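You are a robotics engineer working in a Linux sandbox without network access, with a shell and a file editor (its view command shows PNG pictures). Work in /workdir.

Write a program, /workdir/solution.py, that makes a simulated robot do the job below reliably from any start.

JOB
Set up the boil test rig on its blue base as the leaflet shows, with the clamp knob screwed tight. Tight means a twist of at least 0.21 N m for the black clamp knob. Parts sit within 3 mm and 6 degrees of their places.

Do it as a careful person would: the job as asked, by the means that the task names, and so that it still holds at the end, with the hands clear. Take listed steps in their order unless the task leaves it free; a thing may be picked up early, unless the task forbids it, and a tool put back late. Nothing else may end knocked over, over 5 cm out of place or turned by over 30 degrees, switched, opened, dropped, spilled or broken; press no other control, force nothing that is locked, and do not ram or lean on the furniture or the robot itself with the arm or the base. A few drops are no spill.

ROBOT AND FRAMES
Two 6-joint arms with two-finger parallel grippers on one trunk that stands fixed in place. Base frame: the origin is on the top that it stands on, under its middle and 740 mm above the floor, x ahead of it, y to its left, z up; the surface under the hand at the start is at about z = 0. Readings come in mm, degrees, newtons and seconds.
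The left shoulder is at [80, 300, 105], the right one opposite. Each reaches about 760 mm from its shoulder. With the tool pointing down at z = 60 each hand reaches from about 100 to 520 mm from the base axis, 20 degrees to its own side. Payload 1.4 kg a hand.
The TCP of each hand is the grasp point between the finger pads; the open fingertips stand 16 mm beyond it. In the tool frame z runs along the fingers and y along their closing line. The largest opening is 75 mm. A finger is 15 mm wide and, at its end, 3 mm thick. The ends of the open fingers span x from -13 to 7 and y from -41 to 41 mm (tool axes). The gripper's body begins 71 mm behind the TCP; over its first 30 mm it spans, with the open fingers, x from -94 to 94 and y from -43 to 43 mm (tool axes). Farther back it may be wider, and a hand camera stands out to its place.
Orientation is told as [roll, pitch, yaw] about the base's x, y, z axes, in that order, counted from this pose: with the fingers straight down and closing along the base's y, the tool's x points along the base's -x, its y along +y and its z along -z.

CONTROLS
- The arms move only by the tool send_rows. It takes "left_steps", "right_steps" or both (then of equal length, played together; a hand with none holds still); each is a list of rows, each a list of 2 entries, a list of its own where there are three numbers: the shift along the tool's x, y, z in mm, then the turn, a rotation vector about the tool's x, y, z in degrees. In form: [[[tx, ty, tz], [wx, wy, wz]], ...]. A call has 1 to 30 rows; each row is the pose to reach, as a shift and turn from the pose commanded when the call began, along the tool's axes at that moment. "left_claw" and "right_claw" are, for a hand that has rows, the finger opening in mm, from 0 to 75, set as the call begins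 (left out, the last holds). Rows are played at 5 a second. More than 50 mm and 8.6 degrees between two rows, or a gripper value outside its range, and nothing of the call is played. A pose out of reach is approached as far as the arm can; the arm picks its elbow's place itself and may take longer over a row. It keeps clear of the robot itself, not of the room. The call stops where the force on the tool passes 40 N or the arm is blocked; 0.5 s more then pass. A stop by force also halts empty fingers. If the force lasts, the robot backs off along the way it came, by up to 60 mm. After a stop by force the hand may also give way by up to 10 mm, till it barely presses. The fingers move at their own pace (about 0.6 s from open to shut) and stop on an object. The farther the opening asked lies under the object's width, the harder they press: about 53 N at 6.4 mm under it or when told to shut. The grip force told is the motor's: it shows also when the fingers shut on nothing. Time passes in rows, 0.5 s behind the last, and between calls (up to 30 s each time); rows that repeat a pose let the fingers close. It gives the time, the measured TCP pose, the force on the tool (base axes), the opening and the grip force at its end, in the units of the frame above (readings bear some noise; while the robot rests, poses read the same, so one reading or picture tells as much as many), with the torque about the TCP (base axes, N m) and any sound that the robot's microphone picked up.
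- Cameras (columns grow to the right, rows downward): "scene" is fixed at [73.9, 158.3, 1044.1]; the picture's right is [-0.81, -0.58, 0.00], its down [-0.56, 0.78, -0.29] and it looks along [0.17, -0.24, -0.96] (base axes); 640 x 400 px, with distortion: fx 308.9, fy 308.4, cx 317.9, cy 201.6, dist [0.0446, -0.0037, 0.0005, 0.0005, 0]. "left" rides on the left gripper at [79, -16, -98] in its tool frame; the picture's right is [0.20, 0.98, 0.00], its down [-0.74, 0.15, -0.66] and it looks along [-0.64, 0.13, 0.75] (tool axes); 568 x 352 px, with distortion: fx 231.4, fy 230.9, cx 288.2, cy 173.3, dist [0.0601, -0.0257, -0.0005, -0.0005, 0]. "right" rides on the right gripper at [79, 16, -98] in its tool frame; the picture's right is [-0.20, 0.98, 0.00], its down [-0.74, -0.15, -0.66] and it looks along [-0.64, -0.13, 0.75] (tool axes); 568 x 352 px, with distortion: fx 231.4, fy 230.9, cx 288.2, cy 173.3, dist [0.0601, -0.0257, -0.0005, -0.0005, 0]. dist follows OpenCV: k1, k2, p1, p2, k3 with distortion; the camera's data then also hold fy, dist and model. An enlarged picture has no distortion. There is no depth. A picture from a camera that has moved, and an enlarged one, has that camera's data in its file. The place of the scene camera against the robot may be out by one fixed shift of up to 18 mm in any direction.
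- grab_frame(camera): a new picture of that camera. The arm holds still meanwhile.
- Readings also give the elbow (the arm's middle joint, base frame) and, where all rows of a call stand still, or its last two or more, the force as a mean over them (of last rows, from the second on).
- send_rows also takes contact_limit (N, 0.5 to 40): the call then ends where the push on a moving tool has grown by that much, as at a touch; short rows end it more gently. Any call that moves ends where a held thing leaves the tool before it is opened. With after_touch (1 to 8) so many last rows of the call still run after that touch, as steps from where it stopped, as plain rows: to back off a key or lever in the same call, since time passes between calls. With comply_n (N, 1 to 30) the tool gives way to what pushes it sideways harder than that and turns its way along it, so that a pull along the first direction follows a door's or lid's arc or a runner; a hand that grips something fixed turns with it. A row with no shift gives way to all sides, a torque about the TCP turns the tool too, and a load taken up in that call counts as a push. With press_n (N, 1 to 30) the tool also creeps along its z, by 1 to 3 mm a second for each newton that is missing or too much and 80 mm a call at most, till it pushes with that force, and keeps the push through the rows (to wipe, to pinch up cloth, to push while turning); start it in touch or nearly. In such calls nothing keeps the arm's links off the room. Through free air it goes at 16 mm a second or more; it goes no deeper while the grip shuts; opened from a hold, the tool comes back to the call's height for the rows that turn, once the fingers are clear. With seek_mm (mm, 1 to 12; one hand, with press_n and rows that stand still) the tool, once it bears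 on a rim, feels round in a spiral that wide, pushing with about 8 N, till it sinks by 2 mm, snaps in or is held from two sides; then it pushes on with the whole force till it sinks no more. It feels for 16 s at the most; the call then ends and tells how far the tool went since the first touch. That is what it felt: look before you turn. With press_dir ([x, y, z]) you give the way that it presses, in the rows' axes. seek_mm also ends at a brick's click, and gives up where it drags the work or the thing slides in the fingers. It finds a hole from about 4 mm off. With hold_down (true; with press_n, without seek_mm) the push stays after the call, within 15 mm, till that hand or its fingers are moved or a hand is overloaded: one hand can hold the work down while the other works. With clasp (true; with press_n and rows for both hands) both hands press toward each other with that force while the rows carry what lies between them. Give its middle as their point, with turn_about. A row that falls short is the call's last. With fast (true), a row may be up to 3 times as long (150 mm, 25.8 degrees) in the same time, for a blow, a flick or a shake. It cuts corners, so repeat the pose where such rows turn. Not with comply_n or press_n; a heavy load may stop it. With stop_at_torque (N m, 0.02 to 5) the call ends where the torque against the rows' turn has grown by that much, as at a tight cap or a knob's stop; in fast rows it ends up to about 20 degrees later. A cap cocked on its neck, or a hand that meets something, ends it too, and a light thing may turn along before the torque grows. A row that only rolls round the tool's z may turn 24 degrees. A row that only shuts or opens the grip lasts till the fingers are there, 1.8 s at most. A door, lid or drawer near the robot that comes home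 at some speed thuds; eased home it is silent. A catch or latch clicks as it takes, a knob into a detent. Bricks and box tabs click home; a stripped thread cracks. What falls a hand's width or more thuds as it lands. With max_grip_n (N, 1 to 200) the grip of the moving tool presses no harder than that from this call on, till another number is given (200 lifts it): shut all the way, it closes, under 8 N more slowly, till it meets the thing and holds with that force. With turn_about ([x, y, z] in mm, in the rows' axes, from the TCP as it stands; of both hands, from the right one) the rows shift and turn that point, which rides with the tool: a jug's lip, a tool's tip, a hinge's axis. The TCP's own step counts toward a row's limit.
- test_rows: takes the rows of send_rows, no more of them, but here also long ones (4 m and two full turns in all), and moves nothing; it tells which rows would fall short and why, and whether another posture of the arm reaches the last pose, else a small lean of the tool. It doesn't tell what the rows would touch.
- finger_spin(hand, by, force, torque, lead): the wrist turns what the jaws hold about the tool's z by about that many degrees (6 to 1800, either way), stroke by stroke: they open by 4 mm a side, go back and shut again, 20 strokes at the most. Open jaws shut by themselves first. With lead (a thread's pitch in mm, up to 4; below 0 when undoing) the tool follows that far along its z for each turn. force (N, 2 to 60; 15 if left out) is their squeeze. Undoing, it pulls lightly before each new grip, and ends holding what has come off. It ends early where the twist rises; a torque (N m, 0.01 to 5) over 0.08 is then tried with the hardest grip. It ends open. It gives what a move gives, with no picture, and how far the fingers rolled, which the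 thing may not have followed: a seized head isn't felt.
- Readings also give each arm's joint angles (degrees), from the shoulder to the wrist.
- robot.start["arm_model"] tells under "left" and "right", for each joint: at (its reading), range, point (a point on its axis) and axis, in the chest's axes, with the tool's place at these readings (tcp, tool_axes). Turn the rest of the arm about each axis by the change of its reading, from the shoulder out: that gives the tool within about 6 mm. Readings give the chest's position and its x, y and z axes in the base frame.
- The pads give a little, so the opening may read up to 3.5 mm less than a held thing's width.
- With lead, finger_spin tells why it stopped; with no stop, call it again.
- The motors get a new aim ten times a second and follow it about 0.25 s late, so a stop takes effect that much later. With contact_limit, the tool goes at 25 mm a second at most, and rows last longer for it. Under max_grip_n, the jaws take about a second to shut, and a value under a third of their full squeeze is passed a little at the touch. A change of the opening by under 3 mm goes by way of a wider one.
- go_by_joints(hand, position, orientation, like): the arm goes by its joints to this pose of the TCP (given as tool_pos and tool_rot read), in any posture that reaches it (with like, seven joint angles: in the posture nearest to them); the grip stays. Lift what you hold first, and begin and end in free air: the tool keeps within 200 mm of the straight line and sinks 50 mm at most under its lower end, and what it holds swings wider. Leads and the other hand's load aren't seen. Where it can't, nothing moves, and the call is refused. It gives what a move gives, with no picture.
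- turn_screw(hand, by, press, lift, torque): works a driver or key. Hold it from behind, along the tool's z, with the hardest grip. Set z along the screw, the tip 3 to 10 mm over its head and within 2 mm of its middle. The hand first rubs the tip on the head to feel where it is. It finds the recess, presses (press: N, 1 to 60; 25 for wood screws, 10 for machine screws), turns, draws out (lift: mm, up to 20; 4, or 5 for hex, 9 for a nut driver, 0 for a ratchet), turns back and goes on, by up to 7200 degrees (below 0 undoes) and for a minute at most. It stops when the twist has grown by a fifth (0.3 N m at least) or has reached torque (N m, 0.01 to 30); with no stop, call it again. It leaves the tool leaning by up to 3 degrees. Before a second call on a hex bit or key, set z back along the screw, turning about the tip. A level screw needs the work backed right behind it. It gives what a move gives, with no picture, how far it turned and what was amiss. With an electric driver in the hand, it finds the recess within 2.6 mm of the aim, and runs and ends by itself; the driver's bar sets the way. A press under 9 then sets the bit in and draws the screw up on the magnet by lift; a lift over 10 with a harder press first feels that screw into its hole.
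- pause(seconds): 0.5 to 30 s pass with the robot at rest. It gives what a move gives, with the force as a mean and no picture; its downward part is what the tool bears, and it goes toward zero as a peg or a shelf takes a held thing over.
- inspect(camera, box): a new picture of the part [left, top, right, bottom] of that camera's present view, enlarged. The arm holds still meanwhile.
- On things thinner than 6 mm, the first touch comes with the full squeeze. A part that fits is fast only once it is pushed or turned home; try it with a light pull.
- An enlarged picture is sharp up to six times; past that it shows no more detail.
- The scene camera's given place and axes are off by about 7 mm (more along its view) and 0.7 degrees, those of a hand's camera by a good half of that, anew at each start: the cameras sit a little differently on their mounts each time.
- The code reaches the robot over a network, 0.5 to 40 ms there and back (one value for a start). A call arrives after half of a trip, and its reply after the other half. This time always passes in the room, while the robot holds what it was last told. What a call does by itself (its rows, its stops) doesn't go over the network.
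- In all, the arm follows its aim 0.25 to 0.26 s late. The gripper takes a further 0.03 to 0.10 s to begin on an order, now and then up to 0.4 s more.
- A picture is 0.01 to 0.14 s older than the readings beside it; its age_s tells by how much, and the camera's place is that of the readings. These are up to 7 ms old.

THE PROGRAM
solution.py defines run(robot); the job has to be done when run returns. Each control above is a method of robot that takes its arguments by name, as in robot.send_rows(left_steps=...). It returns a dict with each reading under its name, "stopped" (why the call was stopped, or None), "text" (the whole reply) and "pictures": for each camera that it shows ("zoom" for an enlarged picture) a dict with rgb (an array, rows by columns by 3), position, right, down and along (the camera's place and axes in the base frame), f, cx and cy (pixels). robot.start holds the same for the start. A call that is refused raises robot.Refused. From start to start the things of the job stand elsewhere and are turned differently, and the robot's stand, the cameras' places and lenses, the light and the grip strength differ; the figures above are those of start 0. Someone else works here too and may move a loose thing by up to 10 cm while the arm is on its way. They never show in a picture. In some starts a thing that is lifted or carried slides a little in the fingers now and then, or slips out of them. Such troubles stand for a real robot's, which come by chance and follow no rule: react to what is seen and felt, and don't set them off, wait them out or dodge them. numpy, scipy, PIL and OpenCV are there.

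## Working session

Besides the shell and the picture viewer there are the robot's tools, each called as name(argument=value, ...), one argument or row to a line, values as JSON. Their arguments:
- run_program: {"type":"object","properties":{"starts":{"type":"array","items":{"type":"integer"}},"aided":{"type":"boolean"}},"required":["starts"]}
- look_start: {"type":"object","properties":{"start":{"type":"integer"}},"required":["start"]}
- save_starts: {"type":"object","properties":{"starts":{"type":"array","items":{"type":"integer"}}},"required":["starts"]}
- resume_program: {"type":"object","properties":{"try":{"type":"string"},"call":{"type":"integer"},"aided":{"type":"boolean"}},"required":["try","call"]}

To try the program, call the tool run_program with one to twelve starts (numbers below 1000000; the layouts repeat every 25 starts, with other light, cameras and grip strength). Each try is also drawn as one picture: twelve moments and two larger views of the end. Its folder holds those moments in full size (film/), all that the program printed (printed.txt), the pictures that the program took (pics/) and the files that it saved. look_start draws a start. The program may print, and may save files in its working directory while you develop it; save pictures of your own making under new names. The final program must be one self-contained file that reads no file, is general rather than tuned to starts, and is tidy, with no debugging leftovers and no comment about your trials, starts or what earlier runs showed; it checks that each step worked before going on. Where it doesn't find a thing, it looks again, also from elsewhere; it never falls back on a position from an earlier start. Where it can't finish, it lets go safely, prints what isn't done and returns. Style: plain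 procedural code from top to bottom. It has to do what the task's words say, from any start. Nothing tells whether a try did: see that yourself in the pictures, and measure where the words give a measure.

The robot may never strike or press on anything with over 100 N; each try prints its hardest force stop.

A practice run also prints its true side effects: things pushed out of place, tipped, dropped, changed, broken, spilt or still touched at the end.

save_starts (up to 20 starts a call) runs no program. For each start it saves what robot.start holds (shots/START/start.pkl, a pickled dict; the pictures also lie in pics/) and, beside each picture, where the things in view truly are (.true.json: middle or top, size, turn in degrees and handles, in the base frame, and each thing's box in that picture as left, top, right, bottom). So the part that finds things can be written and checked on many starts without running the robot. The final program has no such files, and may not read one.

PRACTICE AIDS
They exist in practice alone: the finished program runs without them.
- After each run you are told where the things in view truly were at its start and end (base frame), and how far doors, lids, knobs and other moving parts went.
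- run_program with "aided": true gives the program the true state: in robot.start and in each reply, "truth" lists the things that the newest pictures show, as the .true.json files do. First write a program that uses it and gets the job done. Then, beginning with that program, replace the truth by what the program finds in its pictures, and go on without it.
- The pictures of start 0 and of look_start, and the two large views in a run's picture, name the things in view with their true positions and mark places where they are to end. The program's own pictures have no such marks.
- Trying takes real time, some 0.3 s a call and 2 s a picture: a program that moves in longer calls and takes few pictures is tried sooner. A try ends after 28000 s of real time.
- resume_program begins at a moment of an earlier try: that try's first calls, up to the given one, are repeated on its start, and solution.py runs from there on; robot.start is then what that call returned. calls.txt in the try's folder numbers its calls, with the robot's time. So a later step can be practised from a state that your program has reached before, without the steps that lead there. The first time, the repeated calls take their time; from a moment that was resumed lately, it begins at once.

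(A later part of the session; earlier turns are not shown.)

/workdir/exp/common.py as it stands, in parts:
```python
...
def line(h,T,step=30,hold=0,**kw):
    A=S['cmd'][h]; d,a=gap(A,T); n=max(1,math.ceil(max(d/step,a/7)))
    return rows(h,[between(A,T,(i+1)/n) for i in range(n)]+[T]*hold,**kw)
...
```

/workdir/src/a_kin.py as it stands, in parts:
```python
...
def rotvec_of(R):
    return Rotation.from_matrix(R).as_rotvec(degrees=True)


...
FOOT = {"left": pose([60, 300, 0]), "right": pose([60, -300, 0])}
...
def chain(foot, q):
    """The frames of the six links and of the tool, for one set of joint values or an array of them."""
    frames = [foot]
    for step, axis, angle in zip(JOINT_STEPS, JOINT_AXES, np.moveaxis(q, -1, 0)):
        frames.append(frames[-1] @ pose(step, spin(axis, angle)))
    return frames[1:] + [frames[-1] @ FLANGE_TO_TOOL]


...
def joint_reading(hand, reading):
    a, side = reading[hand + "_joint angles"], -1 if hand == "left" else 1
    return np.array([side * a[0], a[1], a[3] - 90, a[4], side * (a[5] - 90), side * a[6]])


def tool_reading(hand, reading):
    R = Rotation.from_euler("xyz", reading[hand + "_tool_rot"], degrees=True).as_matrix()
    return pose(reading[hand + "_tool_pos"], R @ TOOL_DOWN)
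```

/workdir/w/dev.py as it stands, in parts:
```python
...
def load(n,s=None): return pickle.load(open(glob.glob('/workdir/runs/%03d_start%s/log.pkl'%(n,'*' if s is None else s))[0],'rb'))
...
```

```bash
cd /workdir; cat src/b_*.py src/c_*.py src/e_*.py
```

```text
# ---------------------------------------------------------------- meshes

def loft(rings, closed=False):
    """A solid through a row of outlines with equally many points; capped, or closed on itself like a tyre."""
    rings = np.asarray(rings, float)
    m, n = rings.shape[:2]
    i, j = np.meshgrid(np.arange(m if closed else m - 1), np.arange(n), indexing="ij")
    a, b, c, d = (((i + di) % m * n + (j + dj) % n).ravel() for di, dj in ((0, 0), (0, 1), (1, 1), (1, 0)))
    faces = [np.stack([a, b, c], 1), np.stack([a, c, d], 1)]
    if not closed:
        k = np.arange(1, n - 1)
        faces += [np.stack([0 * k, k + 1, k], 1), np.stack([0 * k, k, k + 1], 1) + (m - 1) * n]
    return rings.reshape(-1, 3), np.vstack(faces)


def lathe(profile, at=(0, 0), closed=False, sides=40):
    """Turn a profile of (radius, height) about an upright axis."""
    a = np.arange(sides) * 2 * math.pi / sides
    grow = 1 + (1 - math.cos(math.pi / sides)) * 2 / 3
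    return loft([np.stack([at[0] + grow * r * np.cos(a), at[1] + grow * r * np.sin(a), z + 0 * a], 1)
                 for r, z in profile], closed)


def prism(profile, at=(0, 0), closed=False):
    """A solid of rectangular sections (half length in x, half length in y, height)."""
    return loft([[(at[0] + sx * hx, at[1] + sy * hy, z) for sx, sy in ((1, 1), (-1, 1), (-1, -1), (1, -1))]
                 for hx, hy, z in profile], closed)


def square(profile, at=(0, 0), closed=False):
    return prism([(h, h, z) for h, z in profile], at, closed)


def placed(T, solid):
    return apply(T, solid[0]), solid[1]


def mesh(*solids, sharp=0.85):
    """Join solids and list their edges with the two faces at each; sharp is the cosine under which a fold shows."""
    starts = np.cumsum([0] + [len(v) for v, _ in solids])
    V = np.vstack([v for v, _ in solids])
    F = np.vstack([f + s for (_, f), s in zip(solids, starts)])
    N = unit(np.cross(V[F[:, 1]] - V[F[:, 0]], V[F[:, 2]] - V[F[:, 0]]))
    ends = np.sort(np.stack([F, np.roll(F, -1, 1)], 2).reshape(-1, 2), 1)
    order = np.lexsort(ends.T)
    ends, sides = ends[order][::2], (order // 3).reshape(-1, 2)
    bend = (N[sides[:, 0]] * N[sides[:, 1]]).sum(1)
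    real = bend < 0.99999
    middle = (V.min(0) + V.max(0)) / 2
    return {"V": V, "F": F, "N": N, "D": (N * V[F[:, 0]]).sum(1), "ends": ends[real], "sides": sides[real],
            "fold": bend[real] < sharp, "middle": middle, "radius": np.linalg.norm(V - middle, axis=1).max()}


def hidden(shape, eye, points, margin=0.5):
    """Which points does the shape hide from the eye? All in the shape's own frame."""
    rays = points - eye
    to_middle = shape["middle"] - eye
    along = np.clip(rays @ to_middle / (rays * rays).sum(1), 0, 1)
    near = np.flatnonzero(np.linalg.norm(along[:, None] * rays - to_middle, axis=1) < shape["radius"])
    result = np.zeros(len(points), bool)
    height = shape["N"] @ eye - shape["D"]
    front = height > 0
    if len(near) and front.any():
        a, b, c = (shape["V"][shape["F"][front]] - eye).transpose(1, 0, 2)
        rays = rays[near].astype(np.float32)
        walls = [rays @ np.cross(u, v).astype(np.float32).T for u, v in ((b, a), (c, b), (a, c))]
        i, j = np.nonzero((walls[0] >= 0) & (walls[1] >= 0) & (walls[2] >= 0))
        slope = (rays[i] * shape["N"][front][j]).sum(1)
        reach = -height[front][j] / np.minimum(slope, -1e-9)
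        result[near[i[(1 - reach) * np.linalg.norm(rays[i], axis=1) > margin]]] = True
    return result


def edge_points(shape, eye, count, wanted=None):
    """About count points along the edges that show from the eye, of those that wanted() picks.

    Gives their places, their directions, the length that each counts for, and what share of all was picked.
    """
    front = (shape["N"] @ eye > shape["D"])[shape["sides"]]
    outline = front[:, 0] != front[:, 1]
    use = np.flatnonzero(outline | (front[:, 0] & shape["fold"]))
    a, b = shape["V"][shape["ends"][use]].transpose(1, 0, 2)
    length = np.linalg.norm(np.cross(b - a, unit(a - eye)), axis=1) + 1e-9
    total, share = np.cumsum(length), 1.0
    for _ in range(2):
        spots = np.arange(0.5, count / max(share, 0.05)) * total[-1] / count * max(share, 0.05)
        k = np.searchsorted(total[:-1], spots)
        points = b[k] - ((total[k] - spots) / length[k])[:, None] * (b - a)[k]
        keep = wanted(points) if wanted else np.ones(len(k), bool)
        share = keep.mean()
        if share > 0.6:
            break
    keep[keep] = ~hidden(shape, eye, points[keep])
    return points[keep], unit(b - a)[k[keep]], np.where(outline[use][k[keep]], 1.0, 0.7) * total[-1] / len(k), share


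# ---------------------------------------------------------------- pictures and edge fitting
# A picture keeps its lens data and its tones on a log scale, so that edges count alike in light and shade.
# It may also tell which of its cells are clear of all that is known already; then only those count.

CELL = 4
LOG_TONE = np.log(np.arange(256) + 20.0).astype(np.float32)


def picture_of(shot):
    rgb = np.ascontiguousarray(shot["rgb"])
    return {"rgb": rgb, "tone": cv2.GaussianBlur(LOG_TONE[rgb], (0, 0), 0.7), "f": float(shot["f"]),
            "centre": np.array([shot["cx"], shot["cy"]], float), "size": np.array(rgb.shape[1::-1])}


def project(pic, points):
    return pic["f"] * points[..., :2] / np.maximum(points[..., 2:], 1.0) + pic["centre"]


def in_frame(pic, points, border=3):
    uv = project(pic, points)
    inside = (points[..., 2] > 15) & (uv >= border).all(-1) & (uv < pic["size"] - 1 - border).all(-1)
    if "clear" in pic:
        inside[inside] = pic["clear"][tuple(uv[inside].astype(int).T // CELL)]
    return inside


def sample(image, uv):
    return cv2.remap(image, uv.astype(np.float32), None, cv2.INTER_LINEAR, borderMode=cv2.BORDER_REPLICATE)


def visible_edges(pic, shape, T, count, blockers=()):
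    """The shape's edge points that the picture shows; T and the blockers' poses are in the camera's frame."""
    points, ways, worth, share = edge_points(shape, inverse(T)[:3, 3], count, lambda points: in_frame(pic, apply(T, points)))
    keep = np.ones(len(points), bool)
    for other, To in blockers:
        back = inverse(To)
        keep[keep] = ~hidden(other, back[:3, 3], apply(back @ T, points[keep]))
    return points[keep], ways[keep], worth[keep], share * keep.sum() / max(len(keep), 1)


def edge_normals(pic, T, points, ways):
    seen = apply(T, points)
    uv = project(pic, seen)
    along = unit(project(pic, seen + 0.1 * ways @ T[:3, :3].T) - uv)
    return uv, np.stack([-along[:, 1], along[:, 0]], 1), along


def edge_strength(pic, uv, across, along, offsets):
    """How sharply the tone changes across each edge at each offset, less what changes along it."""
    spots = uv[:, None] + offsets[None, :, None] * across[:, None]

    def tone(a, b):
        return sample(pic["tone"], spots + (a * across + b * along)[:, None])

    corners = tone(1, 1.5), tone(1, -1.5), tone(-1, 1.5), tone(-1, -1.5)
    step = np.linalg.norm(corners[0] + corners[1] - corners[2] - corners[3] + tone(1, 0) - tone(-1, 0), axis=2) / 3
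    drift = np.linalg.norm(corners[0] - corners[1] + corners[2] - corners[3], axis=2) / 3
    return np.maximum(step - drift, 0)


def edge_candidates(pic, uv, across, along, reach):
    """For each point, the offsets of the edges found across it and how much each counts (0 to 1)."""
    offsets = np.arange(-reach - 1, reach + 2.0)
    g = edge_strength(pic, uv, across, along, offsets)
    before, here, after = g[:, :-2], g[:, 1:-1], g[:, 2:]
    peak = (here > before) & (here >= after)
    exact = offsets[1:-1] + np.clip(0.5 * (after - before) / np.maximum(2 * here - before - after, 1e-6), -0.5, 0.5)
    weight = np.where(peak, here ** 2 / (here ** 2 + 0.06 ** 2), 0) * (0.5 + 0.5 * here / (here.max(1, keepdims=True) + 1e-6))
    best = np.argsort(-weight, 1)[:, :5]
    return np.take_along_axis(exact, best, 1), np.take_along_axis(weight, best, 1)


def match(found, weight, offset, spread):
    """Each point's distance to the edge that best explains it, and the trust in that."""
    likely = weight * np.exp(-0.5 * ((found - offset[:, None]) / spread) ** 2)
    total = likely.sum(1)
    return (likely * found).sum(1) / np.maximum(total, 1e-9) - offset, total / (total + 0.15)


def motion_rows(pic, T, points, across, middle):
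    """Pixels that each point moves across its edge per mm and degree of the shape's own motion."""
    seen = apply(T, points)
    flat = seen[:, :2] / seen[:, 2:]
    pull = np.column_stack([across, -(across * flat).sum(1)]) * (pic["f"] / seen[:, 2:]) @ T[:3, :3]
    return np.hstack([pull, np.radians(np.cross(points - middle, pull))])


def nudge(step, middle):
    R = turn(step[3:])
    return pose(middle + step[:3] - R @ middle, R)


def nudge_of(T, middle):
    return np.concatenate([apply(T, middle) - middle, rotvec_of(T[:3, :3])])


def fit_pose(shape, T, sights, prior, reach=(10, 5, 2.5), count=320, start=np.zeros(6)):
    """Move a shape from T, nudged by start, till its edges lie on those in the pictures.

    sights holds (picture, camera pose, blockers); prior is the information (6 x 6) that holds the shape to T, on
    its own axes. Gives the pose, the share of its edges that is in view, the share of these that was found, the
    evidence (the length found beyond chance) and the information that the pictures add.
    """
    middle = shape["middle"]
    fit = Record(pose=T @ nudge(start, middle), in_view=0.0, share=0.0, evidence=0.0, told=np.zeros((6, 6)))
    for pixels in reach:
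        data, fit.in_view = [], 0.0
        for pic, C, blockers in sights:
            back = inverse(C)
            points, ways, worth, in_view = visible_edges(pic, shape, back @ fit.pose, count, [(m, back @ To) for m, To in blockers])
            fit.in_view = max(fit.in_view, in_view)
            if len(points) > 5:
                uv, across, along = edge_normals(pic, back @ fit.pose, points, ways)
                data.append((motion_rows(pic, back @ fit.pose, points, across, middle), worth,
                             *edge_candidates(pic, uv, across, along, math.ceil(max(1.5 * pixels, 4)))))
        if not data:
            break
        J, worth, found, weight = (np.concatenate(column) for column in zip(*data))
        gone, step = nudge_of(inverse(T) @ fit.pose, middle), np.zeros(6)
        for spread in pixels * np.array([0.8, 0.8, 0.65, 0.5, 0.4, 0.4]):
            miss, trust = match(found, weight, J @ step, spread)
            w = trust * worth / (worth.max() * POINTS_PER_CLUE * max(spread, 1.0) ** 2)
            fit.told = J.T @ (J * w[:, None])
            step += np.linalg.solve(fit.told + prior, J.T @ (w * miss) - prior @ (gone + step))
        met = (weight * np.exp(-0.5 * ((found - (J @ step)[:, None]) / max(0.55 * reach[-1], 1.3)) ** 2)).max(1)
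        fit.pose, fit.share, fit.evidence = fit.pose @ nudge(step, middle), met @ worth / worth.sum(), (met - CHANCE) @ worth
    return fit


CHANCE = 0.42
POINTS_PER_CLUE = 6.0


def held_by(mm, degrees):
    return np.diag(1.0 / np.concatenate([np.broadcast_to(mm, 3), np.broadcast_to(degrees, 3)]) ** 2)


def edge_maps(pic, shrink):
    """For eight directions, how much of an edge runs that way at each pixel of the shrunk picture."""
    tone = cv2.resize(pic["tone"], None, fx=1 / shrink, fy=1 / shrink, interpolation=cv2.INTER_AREA)
    gx, gy = (cv2.Sobel(tone, cv2.CV_32F, dx, 1 - dx, scale=0.25) for dx in (1, 0))
    xx, xy, yy = (gx * gx).sum(2), (gx * gy).sum(2), (gy * gy).sum(2)
    power = np.hypot(xx - yy, 2 * xy) * (pic["shown"][::shrink, ::shrink][:len(xx), :len(xx)] if "shown" in pic else 1)
    way, strength = np.arctan2(2 * xy, xx - yy), power / (power + 0.08 ** 2)
    maps = [strength * np.maximum(np.cos(way - k * math.pi / 4), 0) ** 2 for k in range(8)]
    return np.array([cv2.GaussianBlur(here, (0, 0), 0.8) - 0.6 * cv2.blur(here, (13, 13)) for here in maps], np.float32)


def outline_of(kind, eye):
    """The kind's edge points as seen from about that direction."""
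    cell = tuple(np.round(5 * unit(eye - kind.middle)))
    if cell not in kind.outlines:
        kind.outlines[cell] = edge_points(kind.shape, kind.middle + 350 * unit(cell), 130)[:3]
    return kind.outlines[cell]


def best_shifts(pic, kind, poses, pixels, shrink):
    """Slide the edges over the picture for each pose in the camera's frame; its best score and shift in pixels."""
    r = int(pixels / shrink)
    maps = np.pad(edge_maps(pic, shrink), [(0, 0)] + [(2 * r + 1, 2 * r + 1)] * 2)
    windows = np.lib.stride_tricks.sliding_window_view(maps, (2 * r + 1, 2 * r + 1), (1, 2))
    found = []
    for T in poses:
        points, ways, worth = outline_of(kind, -T[:3, 3] @ T[:3, :3])
        uv, across, _ = edge_normals(pic, T, points, ways)
        x, y = np.clip(np.round((uv + 0.5) / shrink + r + 0.5), 0, np.array(windows.shape[2:0:-1]) - 1).astype(int).T
        directions = np.round(np.arctan2(across[:, 1], across[:, 0]) * 8 / math.pi).astype(int) % 8
        score = np.einsum("n,nyx->xy", worth.astype(np.float32), windows[directions, y, x]) - 0.15 * worth.sum()
        found.append((score.max(), shrink * (np.array(np.unravel_index(score.argmax(), score.shape), float) - r)))
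    return found


# ---------------------------------------------------------------- the robot's body and the room around it
# The robot is a set of balls (x, y, z, radius); all that it must keep clear of is a list of blocks.

def beads(a, b, radius, count):
    return np.column_stack([np.linspace(a, b, count), np.full(count, float(radius))])


FINGER_SECTIONS = np.array([(16, -5, -0.45, 2.25), (-10.6, -29, 0.4, 7.1), (-27, -42, 1.2, 14), (-49, -85, 2.3, 23), (-64, -95, 2.5, 26)])
PINCH = np.array([1.0, 0.0, 10.0])
WIDEST = 75.0


def finger_beads(z):
    back, inner, outer = (np.interp(-z, -FINGER_SECTIONS[:, 0], column) for column in FINGER_SECTIONS.T[1:])
    r = (outer - inner) / 2
    return beads((7 - r, inner + r, z), (back + r, inner + r, z), r, 2 + int((7 - back - 2 * r) / max(1.7 * r, 4.5)))


FINGER_BALLS = np.vstack([finger_beads(z) for z in (14.6, 10, 5, -1, -8, -16, -25, -36, -48, -60)])
PALM_BALLS = np.vstack([beads((x, -32, -72), (x, 32, -72), 21, 4) for x in (-78, -55, -32, -9)]
                       + [beads((x, -42, -60), (x, 42, -60), 7, 8) for x in (-91, 4)]
                       + [beads((-44, 0, -100), (-44, 0, -190), 33, 4)])
LINK_BALLS = {1: beads((0, 0, 150), (0, 0, 264), 50, 4), 2: beads((5, 0, 50), (215, 0, 60), 47, 6),
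              3: np.array([(0, 0, 0, 46), (35, 0, 45, 38), (74, 0, 56, 42), (74, 0, 0, 38.0)])}
MAST = [drum(52, 0, 48, (-5, 0)), drum(40, 48, 130, (-10, 0)), block((-88, 0, 330), (28, 28, 250), 28, turn(-Y * 18.6)),
        box((-220, -90, 560), (-30, 90, 800))]
FOOT_BLOCKS = [box((-40, -102, 0), (38, 102, 7)), drum(46, 0, 150, (6, 0))]
FOOT_ZONE = np.vstack([balls for y in (-300, 300) for balls in (beads((68, y - 79, 38), (68, y + 79, 38), 35, 7), [(60, y, 107, 50)])])
SHOULDER_ZONE = np.array([(-9, 0, 2, 57), (-14, 0, 45, 52), (-10, 0, 90, 48), (0, 0, 135, 45.0)])
TABLE = box((-2000, -2000, -500), (2000, 2000, 0))


def gripper_mesh(opening):
    finger = loft([[(7, opening / 2 + outer, z), (back, opening / 2 + outer, z), (back, opening / 2 + inner, z),
                    (7, opening / 2 + inner, z)] for z, back, inner, outer in FINGER_SECTIONS[::-1]])
    other = finger[0] * [1, -1, 1], finger[1][:, ::-1]
    return mesh(finger, other, prism([(52, 48, -88), (52, 48, -56)], (-43, 0)), lathe([(30, -200), (30, -88)], (-44, 0), sides=8))


def hand_balls(arm, opening):
    """The fingers, and the palm with its camera, in the tool's frame."""
    finger = FINGER_BALLS + [0, opening / 2, 0, 0]
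    camera = arm.given_mount[:3, 3] - 13 * arm.given_mount[:3, 2]
    return [np.vstack([finger, finger * [1, -1, 1, 1]]),
            np.vstack([PALM_BALLS, beads((-14, 0, -120), camera - 8 * Z, 11, 8), [(*camera, 21)]])]


def link_balls(frames):
    return np.concatenate([apply(frames[k], balls[:, :3]) for k, balls in LINK_BALLS.items()], -2), \
        np.concatenate([balls[:, 3] for balls in LINK_BALLS.values()])


def own_clearance(arm, q):
    """How far the hand keeps from the zones round the feet and shoulders that the robot will not enter."""
    frames = chain(arm.foot, q)
    back, balls = inverse(frames[-1]), arm.hull
    zone = np.concatenate([apply(back, FOOT_ZONE[:, :3]), apply(back @ frames[1], SHOULDER_ZONE[:, :3])], -2).astype(np.float32)
    squares = (zone ** 2).sum(-1)[..., None] - 2 * zone @ balls[:, :3].T + (balls[:, :3] ** 2).sum(1)
    return ((np.sqrt(np.abs(squares)) - balls[:, 3]).min(-1) - np.r_[FOOT_ZONE[:, 3], SHOULDER_ZONE[:, 3]]).min(-1)


def arm_blocks(arm, q, opening=WIDEST):
    """An arm in that posture, as something for the other arm to keep clear of."""
    frames = chain(arm.foot, q)
    half = opening / 2
    palm = [box((-95, -half - 28, -92), (10, half + 28, -30)), box((-45, -half - 15, -30), (8, half + 15, 17)),
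            drum(32, -200, -88, (-44, 0)), box((-14, -32, -132), (104, 32, -92))]
    return moved(frames[-1], palm) + [drum(r, p[2] - r, p[2] + r, p[:2]) for p, r in zip(*link_balls(frames))]


def stacked(blocks):
    frames, halves, corners = (np.array(column, np.float32) for column in zip(*blocks))
    return frames[:, :3, 3], frames[:, :3, :3], halves, corners, (np.abs(frames[:, :3, :3]) @ halves[..., None])[..., 0]


def clearance(balls, radii, stack, enough):
    """How far each set of balls (sets x balls x 3) keeps from the stacked blocks, counted up to enough."""
    centres, axes, halves, corners, extents = stack
    balls, radii = balls.astype(np.float32), np.asarray(radii, np.float32)
    low, high = (balls - radii[..., None]).min(1) - enough, (balls + radii[..., None]).max(1) + enough
    pairs = np.argwhere(((low[:, None] < centres + extents) & (high[:, None] > centres - extents)).all(2))
    least = np.full(len(balls), float(enough))
    for first in range(0, len(pairs), 1000):
        i, k = pairs[first:first + 1000].T
        out = np.abs((balls[i] - centres[k, None]) @ axes[k]) - halves[k, None]
        a, b, up = out[..., 0] + corners[k, None], out[..., 1] + corners[k, None], out[..., 2]
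        flat = np.sqrt(np.maximum(a, 0) ** 2 + np.maximum(b, 0) ** 2) + np.minimum(np.maximum(a, b), 0) - corners[k, None]
        far = np.sqrt(np.maximum(flat, 0) ** 2 + np.maximum(up, 0) ** 2) + np.minimum(np.maximum(flat, up), 0)
        np.minimum.at(least, i, (far - radii).min(1))
    return least


def arm_clearance(arm, q, groups, stack, enough):
    """How far the arm and the groups of balls on its tool keep from the blocks, in each posture."""
    frames = chain(arm.foot, q)
    sets = [link_balls(frames)] + [(apply(frames[-1], group[:, :3]), group[:, 3]) for group in groups]
    return np.min([clearance(balls, radii, stack, enough) for balls, radii in sets], 0)


def supports(job):
    return [TABLE] + (moved(job.base.pose, [BOARD]) if job.base else [])


def obstacles(job, *without):
    """All that stands on or around the bench, the arms aside."""
    blocks = MAST + [b for arm in job.arms.values() for b in moved(arm.foot, FOOT_BLOCKS)]
    if job.base:
        blocks += moved(job.base.pose, FURNITURE + ([] if job.leaflet else [LEAFLET_ROOM]))
    return blocks + [b for thing in job.things if not thing.held and thing not in without for b in moved(thing.pose, thing.kind.blocks)]


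def other_arm(job, arm):
    return job.arms["left" if arm.hand == "right" else "right"]


# ---------------------------------------------------------------- paths

SWEEP = np.array([7.0, 7.0, 6.0, 4.5, 3.5, 2.5])
MARGIN = 14.0
OVER_LOOSE_PARTS = box((-2000, -2000, -500), (2000, 2000, 62))


def sweep(a, b):
    """About how many millimetres the hand sweeps between two postures."""
    return np.linalg.norm((a - b) * SWEEP, axis=-1)


def find_path(job, arm, start, goal, groups, stack):
    """Postures from start to goal with free straight ways between them, high over the bench; near the ends the margins may be less."""
    ends, stacks = np.array([start, goal]), (stack, stacked([OVER_LOOSE_PARTS]))
    at_ends = np.array([arm_clearance(arm, ends, groups, blocks, MARGIN) for blocks in stacks])
    least_room = min(2, room_of(arm, ends).min() - 1)

    def free(q):
        need = np.minimum((at_ends[:, None] + 0.12 * sweep(q[:, None], ends)).min(2), MARGIN) - 1
        return ([arm_clearance(arm, q, groups, blocks, MARGIN) for blocks in stacks] >= need).all(0) & (room_of(arm, q) >= least_room)

    def passable(a, b):
        return free(np.linspace(a, b, 3 + int(sweep(a, b) / 14))[1:-1]).all()

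    if passable(start, goal):
        return ends
    for count in (120, 300):
        mix, tuck = job.dice.uniform(-0.3, 1.3, (count, 1)).clip(0, 1), job.dice.uniform(0, 1, (count, 1)) ** 2
        nodes = start + mix * (goal - start)
        nodes += tuck * (arm.home - nodes) * [0, 1, 1, 0.5, 0.5, 0] + job.dice.normal(size=(count, 6)) * 50 / SWEEP
        nodes = np.clip(nodes, LOWEST + 8, HIGHEST - 8)
        nodes = np.vstack([ends, nodes[free(nodes)]])
        lengths, sound = sweep(nodes[:, None], nodes) + 30, set()
        lengths[0, 1] = lengths[1, 0] = np.inf
        for _ in range(count):
            before = dijkstra(lengths, indices=1, return_predecessors=True)[1]
            if before[0] < 0:
                break
            route = [0]
            while route[-1] != 1:
                route.append(before[route[-1]])
            for a, b in zip(route, route[1:]):
                if (a, b) not in sound and not passable(nodes[a], nodes[b]):
                    lengths[a, b] = lengths[b, a] = np.inf
                    break
                sound.add((a, b))
            else:
                return nodes[route]
    raise Trouble(f"no free way for the {arm.hand} arm")
```

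```bash
cd /workdir; cat w/v31.py; cat w/show.py; ls -la runs/030_start*/ | head -80; ls runs
```

```text
exec(open('show.py').read())
for run,s in [(int(sys.argv[1]),int(x)) for x in sys.argv[2:]]:
    L=load(run,s)
    for h in HANDS:
        P=[e for e in L if e['tag']=='play' and e['hand']==h and 'tighten' not in e['by']]
        t=np.array([e['reading']['time'] for e in P]); A=chain(FOOT[h],np.array([e['aims'][-1] for e in P]))[-1]; M=np.array([tool_reading(h,e['reading']) for e in P])
        d=A[:,:3,3]-M[:,:3,3]; w=rotvec_of(A[:,:3,:3]@np.swapaxes(M[:,:3,:3],1,2)); F=np.array([e['reading'][h+'_wrist_force'] for e in P])
        print(s,h,[round(e['reading']['time']) for e in P if 'pause' in e['text'] or 'mean force' in e['text'] and sweep(e['aims'][-1],joint_reading(h,e['reading']))>40])
        for k in np.array_split(np.arange(len(P)),6): print('   t%5.0f-%5.0f'%(t[k[0]],t[k[-1]]),np.median(d[k],0),np.median(w[k],0),'F',np.median(F[k],0))
exec(open('dev.py').read())
def dump(L,a,b,plays=True):
    for i in range(a,min(b,len(L))):
        e=L[i]; t=e['tag']
        if t=='play' and plays:
            h=e['hand']; r=e['reading']; print(i,'%.1f'%r['time'],'/'.join(e['by'][:2]),h[0],len(e['aims']),'p',np.round(apply(e['tool'],PINCH),1),'F',r[h+'_wrist_force'],'w',r[h+'_grip_width'],r[h+'_grip_force'],(r['stopped'] or '')[:50],' '.join(x for x in e['text'].split('\n') if x.startswith('heard')))
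        elif t not in('play','pic'):
            d={k:(np.round(v,2) if isinstance(v,(float,np.floating)) else v) for k,v in e.items() if k not in('state','tag','pose','before','rig','goal','force','stopped')}
            if 'before' in e: d['moved']=nudge_of(inverse(e['before'])@e['pose'],np.zeros(3))
            print(i,t,' '.join(f'{k}={v}' for k,v in d.items()))
def pics(L,idx,cols=3,scale=1,extra=True):
    ims=[]
    for i in idx:
        e=L[i]; p=L[e['n']] if 'n' in e else e; pic=unpack(p); items=[]; back=inverse(pic['pose'])
        if e['tag']=='hold': items=[(K[e['kind']].shape,back@p['state']['arms'][pic['hand']]['tool']@e['pose'])]
        elif e['tag']=='rig':
            D=e['pose']@inverse(p['state']['things'][0][1]); items=[(K[n].shape,back@D@T) for n,T,h,sd in p['state']['things'] if sd and n!='leaflet']
        elif 'kind' in e: items=[(K[e['kind']].shape,back@e['pose'])]
        elif extra: items=[(K[n].shape,back@T) for n,T,h,sd in p['state']['things'] if not h and n!='leaflet']
        ims.append(overlay(pic,items,scale,count=int(500*scale),text=f"{i} {e['tag']} {e.get('share',0):.2f}"))
    sheet(ims,cols)
def find(L,tag,**k): return [i for i,e in enumerate(L) if e['tag']==tag and all(e.get(a)==b for a,b in k.items())]
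if __name__=='__main__' and len(sys.argv)>3:
    L=load(int(sys.argv[1]),int(sys.argv[2]))
    if sys.argv[3]=='d': dump(L,int(sys.argv[4]),int(sys.argv[5]))
    if sys.argv[3]=='t':
        ts=[i for i,e in enumerate(L) if 'reading' in e and float(sys.argv[4])<=e['reading']['time']<=float(sys.argv[5])]; dump(L,ts[0],ts[-1]+2,len(sys.argv)<7)
    if sys.argv[3]=='p': pics(L,[int(x) for x in sys.argv[4:]])
runs/030_start3/:
total 1896
drwxr-xr-x  2 agent agent    4096 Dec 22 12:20 .
drwxr-xr-x 66 agent agent    4096 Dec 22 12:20 ..
-rw-r--r--  1 agent agent   33684 Jan  1  1970 calls.txt
-rw-r--r--  1 agent agent   18864 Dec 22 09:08 ck_0_99.pkl
-rw-r--r--  1 agent agent   19410 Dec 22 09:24 ck_10_684.pkl
-rw-r--r--  1 agent agent   19414 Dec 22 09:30 ck_11_884.pkl
-rw-r--r--  1 agent agent   19419 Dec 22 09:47 ck_12_1271.pkl
-rw-r--r--  1 agent agent   19422 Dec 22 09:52 ck_13_1407.pkl
-rw-r--r--  1 agent agent   19427 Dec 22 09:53 ck_14_1457.pkl
-rw-r--r--  1 agent agent   19435 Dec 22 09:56 ck_15_1543.pkl
-rw-r--r--  1 agent agent   19158 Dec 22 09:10 ck_1_158.pkl
-rw-r--r--  1 agent agent   19165 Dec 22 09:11 ck_2_209.pkl
-rw-r--r--  1 agent agent   19170 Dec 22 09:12 ck_3_261.pkl
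-rw-r--r--  1 agent agent   19177 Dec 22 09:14 ck_4_316.pkl
-rw-r--r--  1 agent agent   19386 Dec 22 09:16 ck_5_395.pkl
-rw-r--r--  1 agent agent   19387 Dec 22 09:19 ck_6_467.pkl
-rw-r--r--  1 agent agent   19395 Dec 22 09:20 ck_7_527.pkl
-rw-r--r--  1 agent agent   19399 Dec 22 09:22 ck_8_582.pkl
-rw-r--r--  1 agent agent   19405 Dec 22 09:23 ck_9_632.pkl
-rw-r--r--  1 agent agent 1450159 Jan  1  1970 film.png
-rw-r--r--  1 agent agent    2524 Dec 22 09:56 printed.txt
-rw-r--r--  1 agent agent  110121 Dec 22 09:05 solution.py

runs/030_start4/:
total 35032
drwxr-xr-x  2 agent agent     4096 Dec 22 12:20 .
drwxr-xr-x 66 agent agent     4096 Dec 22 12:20 ..
-rw-r--r--  1 agent agent    21646 Jan  1  1970 calls.txt
-rw-r--r--  1 agent agent    18864 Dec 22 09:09 ck_0_104.pkl
-rw-r--r--  1 agent agent    19407 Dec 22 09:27 ck_10_769.pkl
-rw-r--r--  1 agent agent    19161 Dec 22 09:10 ck_1_154.pkl
-rw-r--r--  1 agent agent    19370 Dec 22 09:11 ck_2_207.pkl
-rw-r--r--  1 agent agent    19373 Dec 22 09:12 ck_3_259.pkl
-rw-r--r--  1 agent agent    19379 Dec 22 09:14 ck_4_311.pkl
-rw-r--r--  1 agent agent    19385 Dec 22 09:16 ck_5_380.pkl
-rw-r--r--  1 agent agent    19387 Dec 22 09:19 ck_6_473.pkl
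-rw-r--r--  1 agent agent    19394 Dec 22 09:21 ck_7_533.pkl
-rw-r--r--  1 agent agent    19400 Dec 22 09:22 ck_8_587.pkl
-rw-r--r--  1 agent agent    19404 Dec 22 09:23 ck_9_637.pkl
-rw-r--r--  1 agent agent  1508053 Jan  1  1970 film.png
-rw-r--r--  1 agent agent 33988265 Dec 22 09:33 log.pkl
-rw-r--r--  1 agent agent     2090 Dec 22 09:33 printed.txt
-rw-r--r--  1 agent agent   110121 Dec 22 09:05 solution.py

runs/030_start6/:
total 39436
drwxr-xr-x  2 agent agent     4096 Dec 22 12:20 .
drwxr-xr-x 66 agent agent     4096 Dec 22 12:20 ..
-rw-r--r--  1 agent agent    21948 Jan  1  1970 calls.txt
-rw-r--r--  1 agent agent    19069 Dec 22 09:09 ck_0_104.pkl
-rw-r--r--  1 agent agent    19410 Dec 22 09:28 ck_10_812.pkl
-rw-r--r--  1 agent agent    19412 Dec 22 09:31 ck_11_924.pkl
-rw-r--r--  1 agent agent    19365 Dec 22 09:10 ck_1_156.pkl
-rw-r--r--  1 agent agent    19367 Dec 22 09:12 ck_2_238.pkl
-rw-r--r--  1 agent agent    19374 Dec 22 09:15 ck_3_331.pkl
-rw-r--r--  1 agent agent    19381 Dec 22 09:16 ck_4_386.pkl
-rw-r--r--  1 agent agent    19385 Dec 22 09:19 ck_5_464.pkl
-rw-r--r--  1 agent agent    19388 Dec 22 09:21 ck_6_556.pkl
-rw-r--r--  1 agent agent    19394 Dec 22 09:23 ck_7_615.pkl
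-rw-r--r--  1 agent agent    19401 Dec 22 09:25 ck_8_707.pkl
-rw-r--r--  1 agent agent    19405 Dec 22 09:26 ck_9_759.pkl
-rw-r--r--  1 agent agent  1555796 Jan  1  1970 film.png
-rw-r--r--  1 agent agent 38430566 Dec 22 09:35 log.pkl
-rw-r--r--  1 agent agent     1867 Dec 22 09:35 printed.txt
-rw-r--r--  1 agent agent   110121 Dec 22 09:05 solution.py
002_start1
004_start8
005_start8
006_start21
007_start16
007_start2
007_start21
007_start9
008_start21
008_start8
009_start21
009_start8
010_start12
010_start14
010_start16
010_start17
010_start2
010_start9
011_start16
012_start12
012_start16
012_start2
013_start12
013_start16
013_start2
014_start12
014_start16
014_start2
015_start16
016_start16
017_start16
017_start2
018_start0
018_start10
018_start11
018_start12
018_start14
018_start16
018_start18
018_start2
018_start21
018_start23
018_start5
018_start9
019_start0
019_start14
019_start16
020_start0
020_start14
021_start0
021_start5
022_start5
023_start5
024_start0
024_start1
024_start5
025_start5
026_start5
027_start5
028_start5
029_start5
030_start3
030_start4
030_start6
```

```bash
cd /workdir/w; python v31.py 30 4 6; cat dev.py | head -60; python - <<'E'
exec(open('show.py').read())
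L=load(30,6)
P=[e for e in L if e['tag']=='play']
print(P[100]['text'])
E
head -c 1500 ../runs/030_start6/calls.txt
```

```text
4 left []
   t    2-  203 [ 1.67 -1.1  -0.06] [-0.33 -0.37  0.15] F [-0.4 -0.3  0.2]
   t  204-  317 [ 2.09  0.26 -0.48] [ 0.09 -0.31  0.28] F [0.05 0.2  0.55]
   t  325-  488 [ 2.15  0.46 -0.74] [ 0.14 -0.43  0.26] F [0.15 0.1  0.8 ]
   t  489-  593 [ 1.77 -2.5   0.68] [-0.65 -0.15  0.11] F [0.5  0.   0.55]
   t  616-  751 [ 2.47 -0.77  0.25] [-0.06 -0.5   0.27] F [ 0.2  -0.2   0.55]
   t  752-  955 [1.73 0.62 0.53] [ 0.3  -0.45  0.14] F [ 0.05 -0.1   0.5 ]
4 right []
   t    5-  397 [0.97 0.96 0.48] [ 0.21 -0.21 -0.12] F [-0.1 -0.1  0.4]
   t  401-  546 [ 1.44  1.3  -0.11] [ 0.3  -0.21 -0.26] F [0.4 0.1 0.6]
   t  547-  688 [ 1.1   1.95 -0.2 ] [ 0.51 -0.25 -0.18] F [0.5 0.1 1.2]
   t  689-  819 [ 1.53  1.18 -0.02] [ 0.28 -0.36  0.15] F [0.4 0.7 1.1]
   t  820-  902 [1.04 1.67 0.2 ] [ 0.33 -0.31 -0.03] F [1.4 0.3 1.2]
   t  902-  972 [2.4  2.54 0.32] [ 0.56 -0.54  0.05] F [1.4 0.3 1.2]
6 left [900]
   t    2-  280 [-0.16 -0.79  1.17] [-0.45  0.39  0.05] F [-0.15  0.1   0.  ]
   t  281-  340 [ 0.46 -2.2   0.23] [-0.63  0.58  0.83] F [0.1  0.05 0.4 ]
   t  341-  573 [-0.24 -1.19  0.28] [-0.61  0.49  0.6 ] F [ 0.2 -0.3  0.7]
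   t  574-  679 [ 0.75 -1.3   0.07] [-0.68  0.43  0.54] F [ 0.2 -0.3  0.3]
   t  683-  895 [-0.12 -1.15  0.64] [-0.61  0.2   0.2 ] F [ 0.2 -0.3  0.8]
   t  896-  999 [-0.53  0.13 -1.92] [0.08 0.21 0.08] F [ 0.5 -0.5  1.1]
6 right [244]
   t    5-  356 [ 1.48  0.77 -0.47] [ 0.3  -0.24  0.15] F [-0.05  0.    0.25]
   t  357-  455 [ 2.32  0.36 -0.44] [-0.22 -0.48  0.33] F [0.05 0.2  0.8 ]
   t  462-  545 [2.75 2.13 0.45] [ 0.31 -0.53  0.24] F [-0.1  0.   0.7]
   t  567-  725 [3.43 2.25 0.06] [ 0.44 -0.56  0.47] F [0.4  0.6  0.95]
   t  727-  849 [ 3.02  0.45 -0.09] [-0.04 -0.5   0.72] F [0.6 0.2 1. ]
   t  850- 1014 [ 6.62 -1.67  0.46] [-0.68 -0.28  0.67] F [0.  0.2 0.4]
import sys,glob,pickle,time,os
for _f in sorted(glob.glob('/workdir/src/[a-y]_*.py')): exec(compile(open(_f).read(),_f,'exec'))
np.set_printoptions(precision=2,suppress=True,linewidth=200)
def load(n,s=None): return pickle.load(open(glob.glob('/workdir/runs/%03d_start%s/log.pkl'%(n,'*' if s is None else s))[0],'rb'))
def shot(e):
    c,p=list(e['pictures'].items())[0]; p=dict(p); p['rgb']=cv2.imdecode(p['rgb'],1); return p
def campose(p): return pose(p['position'],Rotation.from_matrix(np.array([p['right'],p['down'],p['along']]).T).as_matrix())
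def sheet(ims,cols,name='/workdir/w/a.png',size=None):
    size=size or (ims[0].shape[1],ims[0].shape[0])
    ims=[cv2.resize(i,size,interpolation=cv2.INTER_AREA) if (i.shape[1],i.shape[0])!=size else i for i in ims]
    while len(ims)%cols: ims.append(np.zeros_like(ims[0]))
    cv2.imwrite(name,np.vstack([np.hstack(ims[i:i+cols]) for i in range(0,len(ims),cols)])[...,::-1])
def gam(im,g=0.6): return (255*(im/255.)**g).astype(np.uint8)
def overlay(pic,items,scale=1,count=900,g=0.7,blockers=(),text=None,im=None):
    if im is None: im=cv2.resize(gam(pic['rgb'],g),None,fx=scale,fy=scale,interpolation=cv2.INTER_CUBIC)
    for k,(m,T) in enumerate(items):
        P,_,o,_=visible_edges(pic,m,T,count,blockers)
        for u,oo in zip((project(pic,apply(T,P))+0.5)*scale-0.5,o):
            x,y=int(round(u[0])),int(round(u[1])); im[y,x]=[(255,0,255),(0,255,0),(255,255,0),(0,255,255)][k%4] 
    if text: cv2.putText(im,text,(3,14),0,0.45,(255,255,255),1)
    return im
def edge_samples(shape,eye,count,sharp=0.85):
    front=(shape["N"]@eye>shape["D"])[shape["sides"]]; outline=front[:,0]!=front[:,1]
    use=np.flatnonzero(outline|(front[:,0]&shape["fold"]))
    a,b=shape["V"][shape["ends"][use]].transpose(1,0,2)
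    length=np.linalg.norm(np.cross(b-a,unit(a-eye)),axis=1)+1e-9; total=np.cumsum(length)
    spots=(np.arange(count)+0.5)*total[-1]/count; k=np.searchsorted(total,spots); t=(total[k]-spots)/length[k]
    P=b[k]-t[:,None]*(b-a)[k]; seen=~hidden(shape,eye,P)
    return shape['ends'][use][k][seen],t[seen],P[seen],unit(b-a)[k][seen]
def fit_shape(build,par,free,views,reach=(6,4,3,2,1.5,1.5),count=900,sig=1.5,pp=None):
    """views: list of [T_cam_obj,[pics],blockers]; par dict; updates in place"""
    p0=dict(par)
    for px in reach:
        m=build(par); dV=[]
        for k in free: dV.append((build({**par,k:par[k]+0.01})['V']-m['V'])/0.01)
        dV=np.array(dV); n=len(free); D=[]
        for v in views:
            T=v[0]; rows=[]
            for pic in v[1]:
                e,t,P,W=edge_samples(m,inverse(T)[:3,3],count); keep=in_frame(pic,apply(T,P))
                for o,To in (v[2] if len(v)>2 else []):
                    b=inverse(To); keep&=~hidden(o,b[:3,3],apply(b@T,P))
                if keep.sum()<5: continue
                e,t,P,W=e[keep],t[keep],P[keep],W[keep]
                uv,ac,al=edge_normals(pic,T,P,W); J=motion_rows(pic,T,P,ac,m['middle'])
                dP=dV[:,e[:,1]]*(1-t)[None,:,None]+dV[:,e[:,0]]*t[None,:,None]
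                rows.append((J,np.einsum('kni,ni->nk',dP,J[:,:3]),*edge_candidates(pic,uv,ac,al,math.ceil(max(1.5*px,4)))))
            D.append([np.concatenate(x) for x in zip(*rows)] if rows else None)
        x=np.zeros(n+6*len(views))
        for sp in px*np.array([.8,.8,.65,.5,.5,.5]):
            H=np.eye(len(x))*1e-2; g=np.zeros(len(x)); H[:n,:n]=np.eye(n)/sig**2; g[:n]=-(np.array([par[k]-p0[k] for k in free])+x[:n])/sig**2
            for i,d in enumerate(D):
                if d is None: continue
                idx=np.r_[0:n,n+6*i:n+6*i+6]; J=np.hstack([d[1],d[0]])
                miss,tr=match(d[2],d[3],J@x[idx],sp); w=tr/(3*max(sp,1)**2)
                H[np.ix_(idx,idx)]+=J.T@(J*w[:,None]); g[idx]+=J.T@(w*miss)
                if pp is not None: H[np.ix_(idx[n:],idx[n:])]+=pp; g[idx[n:]]-=pp@x[idx[n:]]
            x+=np.linalg.solve(H,g)
        for i,k in enumerate(free): par[k]+=x[i]
        for i,v in enumerate(views): v[0]=v[0]@nudge(x[n+6*i:n+6*i+6],m['middle'])
time: 291.5
left_tool_pos: [309.4, -102.3, 87.1]
left_tool_rot: [-0.6, -24.8, -32.4]
left_wrist_force: [0.3, -0.3, -1.9]
left_torque: [-0.04, 0.02, 0.0]
left_grip_width: 45.6
left_grip_force: 0.1
left_joint angles: [59.7, 33.4, 0.0, 70.5, 53.6, 100.6, 25.0]
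left_elbow: [145.2, 155.6, 325.7]
right_tool_pos: [267.7, -287.3, 139.2]
right_tool_rot: [33.4, -21.5, 12.6]
right_wrist_force: [-0.6, -0.5, 0.1]
right_torque: [-0.02, 0.0, -0.02]
right_grip_width: 10.1
right_grip_force: 0.0
right_joint angles: [-19.8, -8.0, 0.0, 113.6, 77.2, 51.1, -40.0]
right_elbow: [43.9, -295.7, 365.2]
left joints allow a turn about the tool's z of: [150.0, -90.0]
chest position: [-0.0, -0.1, 105.0]
chest axes: [[1.0, 0.0, 0.0], [0.0, 1.0, 0.0], [0.0, 0.0, 1.0]]
1 1.7 s send_rows
2 3.8 s send_rows
3 5.3 s send_rows
4 7.5 s send_rows
5 10.9 s send_rows
6 10.9 s inspect
7 14.9 s send_rows
8 19.1 s send_rows
9 19.1 s inspect
10 22.6 s send_rows
11 25.1 s pause
12 25.1 s inspect
13 25.2 s inspect
14 27.6 s send_rows
15 30.1 s pause
16 30.2 s inspect
17 30.2 s inspect
18 36.5 s send_rows
19 39.0 s pause
20 39.0 s inspect
21 39.1 s inspect
22 43.7 s send_rows
23 44.8 s pause
24 44.8 s inspect
25 44.8 s inspect
26 48.5 s send_rows
27 49.5 s pause
28 49.5 s inspect
29 49.6 s inspect
30 56.3 s send_rows
31 57.4 s pause
32 57.4 s inspect
33 57.4 s inspect
34 59.9 s send_rows
35 60.9 s pause
36 60.9 s inspect
37 61.0 s inspect
38 65.8 s send_rows
39 69.2 s send_rows
40 71.7 s pause
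41 71.7 s inspect
42 71.7 s inspect
43 74.6 s send_rows
44 77.1 s pause
45 77.2 s inspect
46 77.2 s inspect
47 84.3 s send_rows
48 85.1 s send_rows
49 87.6 s pause
50 87.6 s inspect
51 87.7 s inspect
52 95.0 s send_rows
53 96.0 s send_rows
54 97.0 s pause
55 97.0 s inspect
56 97.1 s inspect
57 100.5 s send_rows
58 101.5 s pause
59 101.6 s inspect
60 101.6 s inspect
61 104.7 s send_rows
62 105.7 s pause
63 105.7 s inspect
64 105.8 s inspect
65 113.2 s send_rows
66 114.3 s send_rows
67 115.3 s pause
68 115.3 s inspect
69 115.4 s inspect
70 122.7 s send_rows
71 126.3 s send_rows
72 126.3 s inspect
73 126.5 s inspect
74 127.0 s inspect
75 127.6 s inspect
76 128.4 s inspect
77 129.1 s inspect
78 129.4 s inspect
79 130.0 s inspect
80 134.1 s send_rows
81 138.1 s send_rows
```

```bash
cd /workdir/w; cat plot.py; cat > v32.py <<'E'
exec(open('show.py').read())
run,s,h=int(sys.argv[1]),int(sys.argv[2]),sys.argv[3]
L=load(run,s)
P=[e for e in L if e['tag']=='play' and e['hand']==h]
t=np.array([e['reading']['time'] for e in P]); Q=np.array([e['aims'][-1] for e in P]); R=np.array([joint_reading(h,e['reading']) for e in P])
A=chain(FOOT[h],Q)[-1]; M=np.array([tool_reading(h,e['reading']) for e in P]); FK=chain(FOOT[h],R)[-1]
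D=np.hstack([Q-R,A[:,:3,3]-FK[:,:3,3],rotvec_of(A[:,:3,:3]@np.swapaxes(FK[:,:3,:3],1,2))])
W,H=1500,80; im=np.full((H*12,W,3),255,np.uint8)
sc=[1.5,1.5,1.5,2.5,2.5,2.5,8,8,8,2.5,2.5,2.5]; names='q1 q2 q3 q4 q5 q6 x y z rx ry rz'.split()
for k in range(12):
    y0=H*k+H//2; cv2.line(im,(0,y0),(W,y0),(180,180,180),1); cv2.line(im,(0,H*k),(W,H*k),(0,0,0),1); cv2.putText(im,f'{names[k]} +-{sc[k]}',(2,H*k+12),0,0.4,(0,0,0),1)
    for i,e in enumerate(P):
        c=(0,0,255) if e['by'][0]=='relax' else (0,160,0) if e['by'][0]=='travel' else (255,0,0)
        cv2.circle(im,(int(i*W/len(P)),int(y0-np.clip(D[i,k]/sc[k],-1,1)*(H/2-2))),2,c,-1)
for i in range(0,len(P),30): cv2.putText(im,'%d'%t[i],(int(i*W/len(P)),H*12-3),0,0.4,(0,0,0),1)
cv2.imwrite('a.png',im)
E
python v32.py 30 6 right
```

```text
def scatter(panels,cols=3,size=(420,260)):
    ims=[]; pal=[(228,26,28),(55,126,184),(77,175,74),(152,78,163),(255,127,0),(166,86,40),(247,129,191),(90,90,90),(0,200,200)]
    for title,x,y,c,xl,yl in panels:
        im=np.full((size[1],size[0],3),255,np.uint8); fx=lambda v:int((v-xl[0])/(xl[1]-xl[0])*size[0]); fy=lambda v:int((yl[1]-v)/(yl[1]-yl[0])*size[1])
        for t in np.linspace(0,1,5)[1:-1]:
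            vx,vy=xl[0]+t*(xl[1]-xl[0]),yl[0]+t*(yl[1]-yl[0]); cv2.line(im,(fx(vx),0),(fx(vx),size[1]),(210,)*3); cv2.line(im,(0,fy(vy)),(size[0],fy(vy)),(210,)*3)
            cv2.putText(im,'%.2g'%vx,(fx(vx)+2,size[1]-4),0,.35,(0,0,0)); cv2.putText(im,'%.2g'%vy,(2,fy(vy)-2),0,.35,(0,0,0))
        for a,b,k in zip(x,y,c): cv2.circle(im,(fx(a),fy(b)),1,pal[int(k)%9],-1)
        cv2.putText(im,title,(30,14),0,.45,(0,0,0)); cv2.rectangle(im,(0,0),(size[0]-1,size[1]-1),(0,0,0)); ims.append(im)
    sheet(ims,cols)
```

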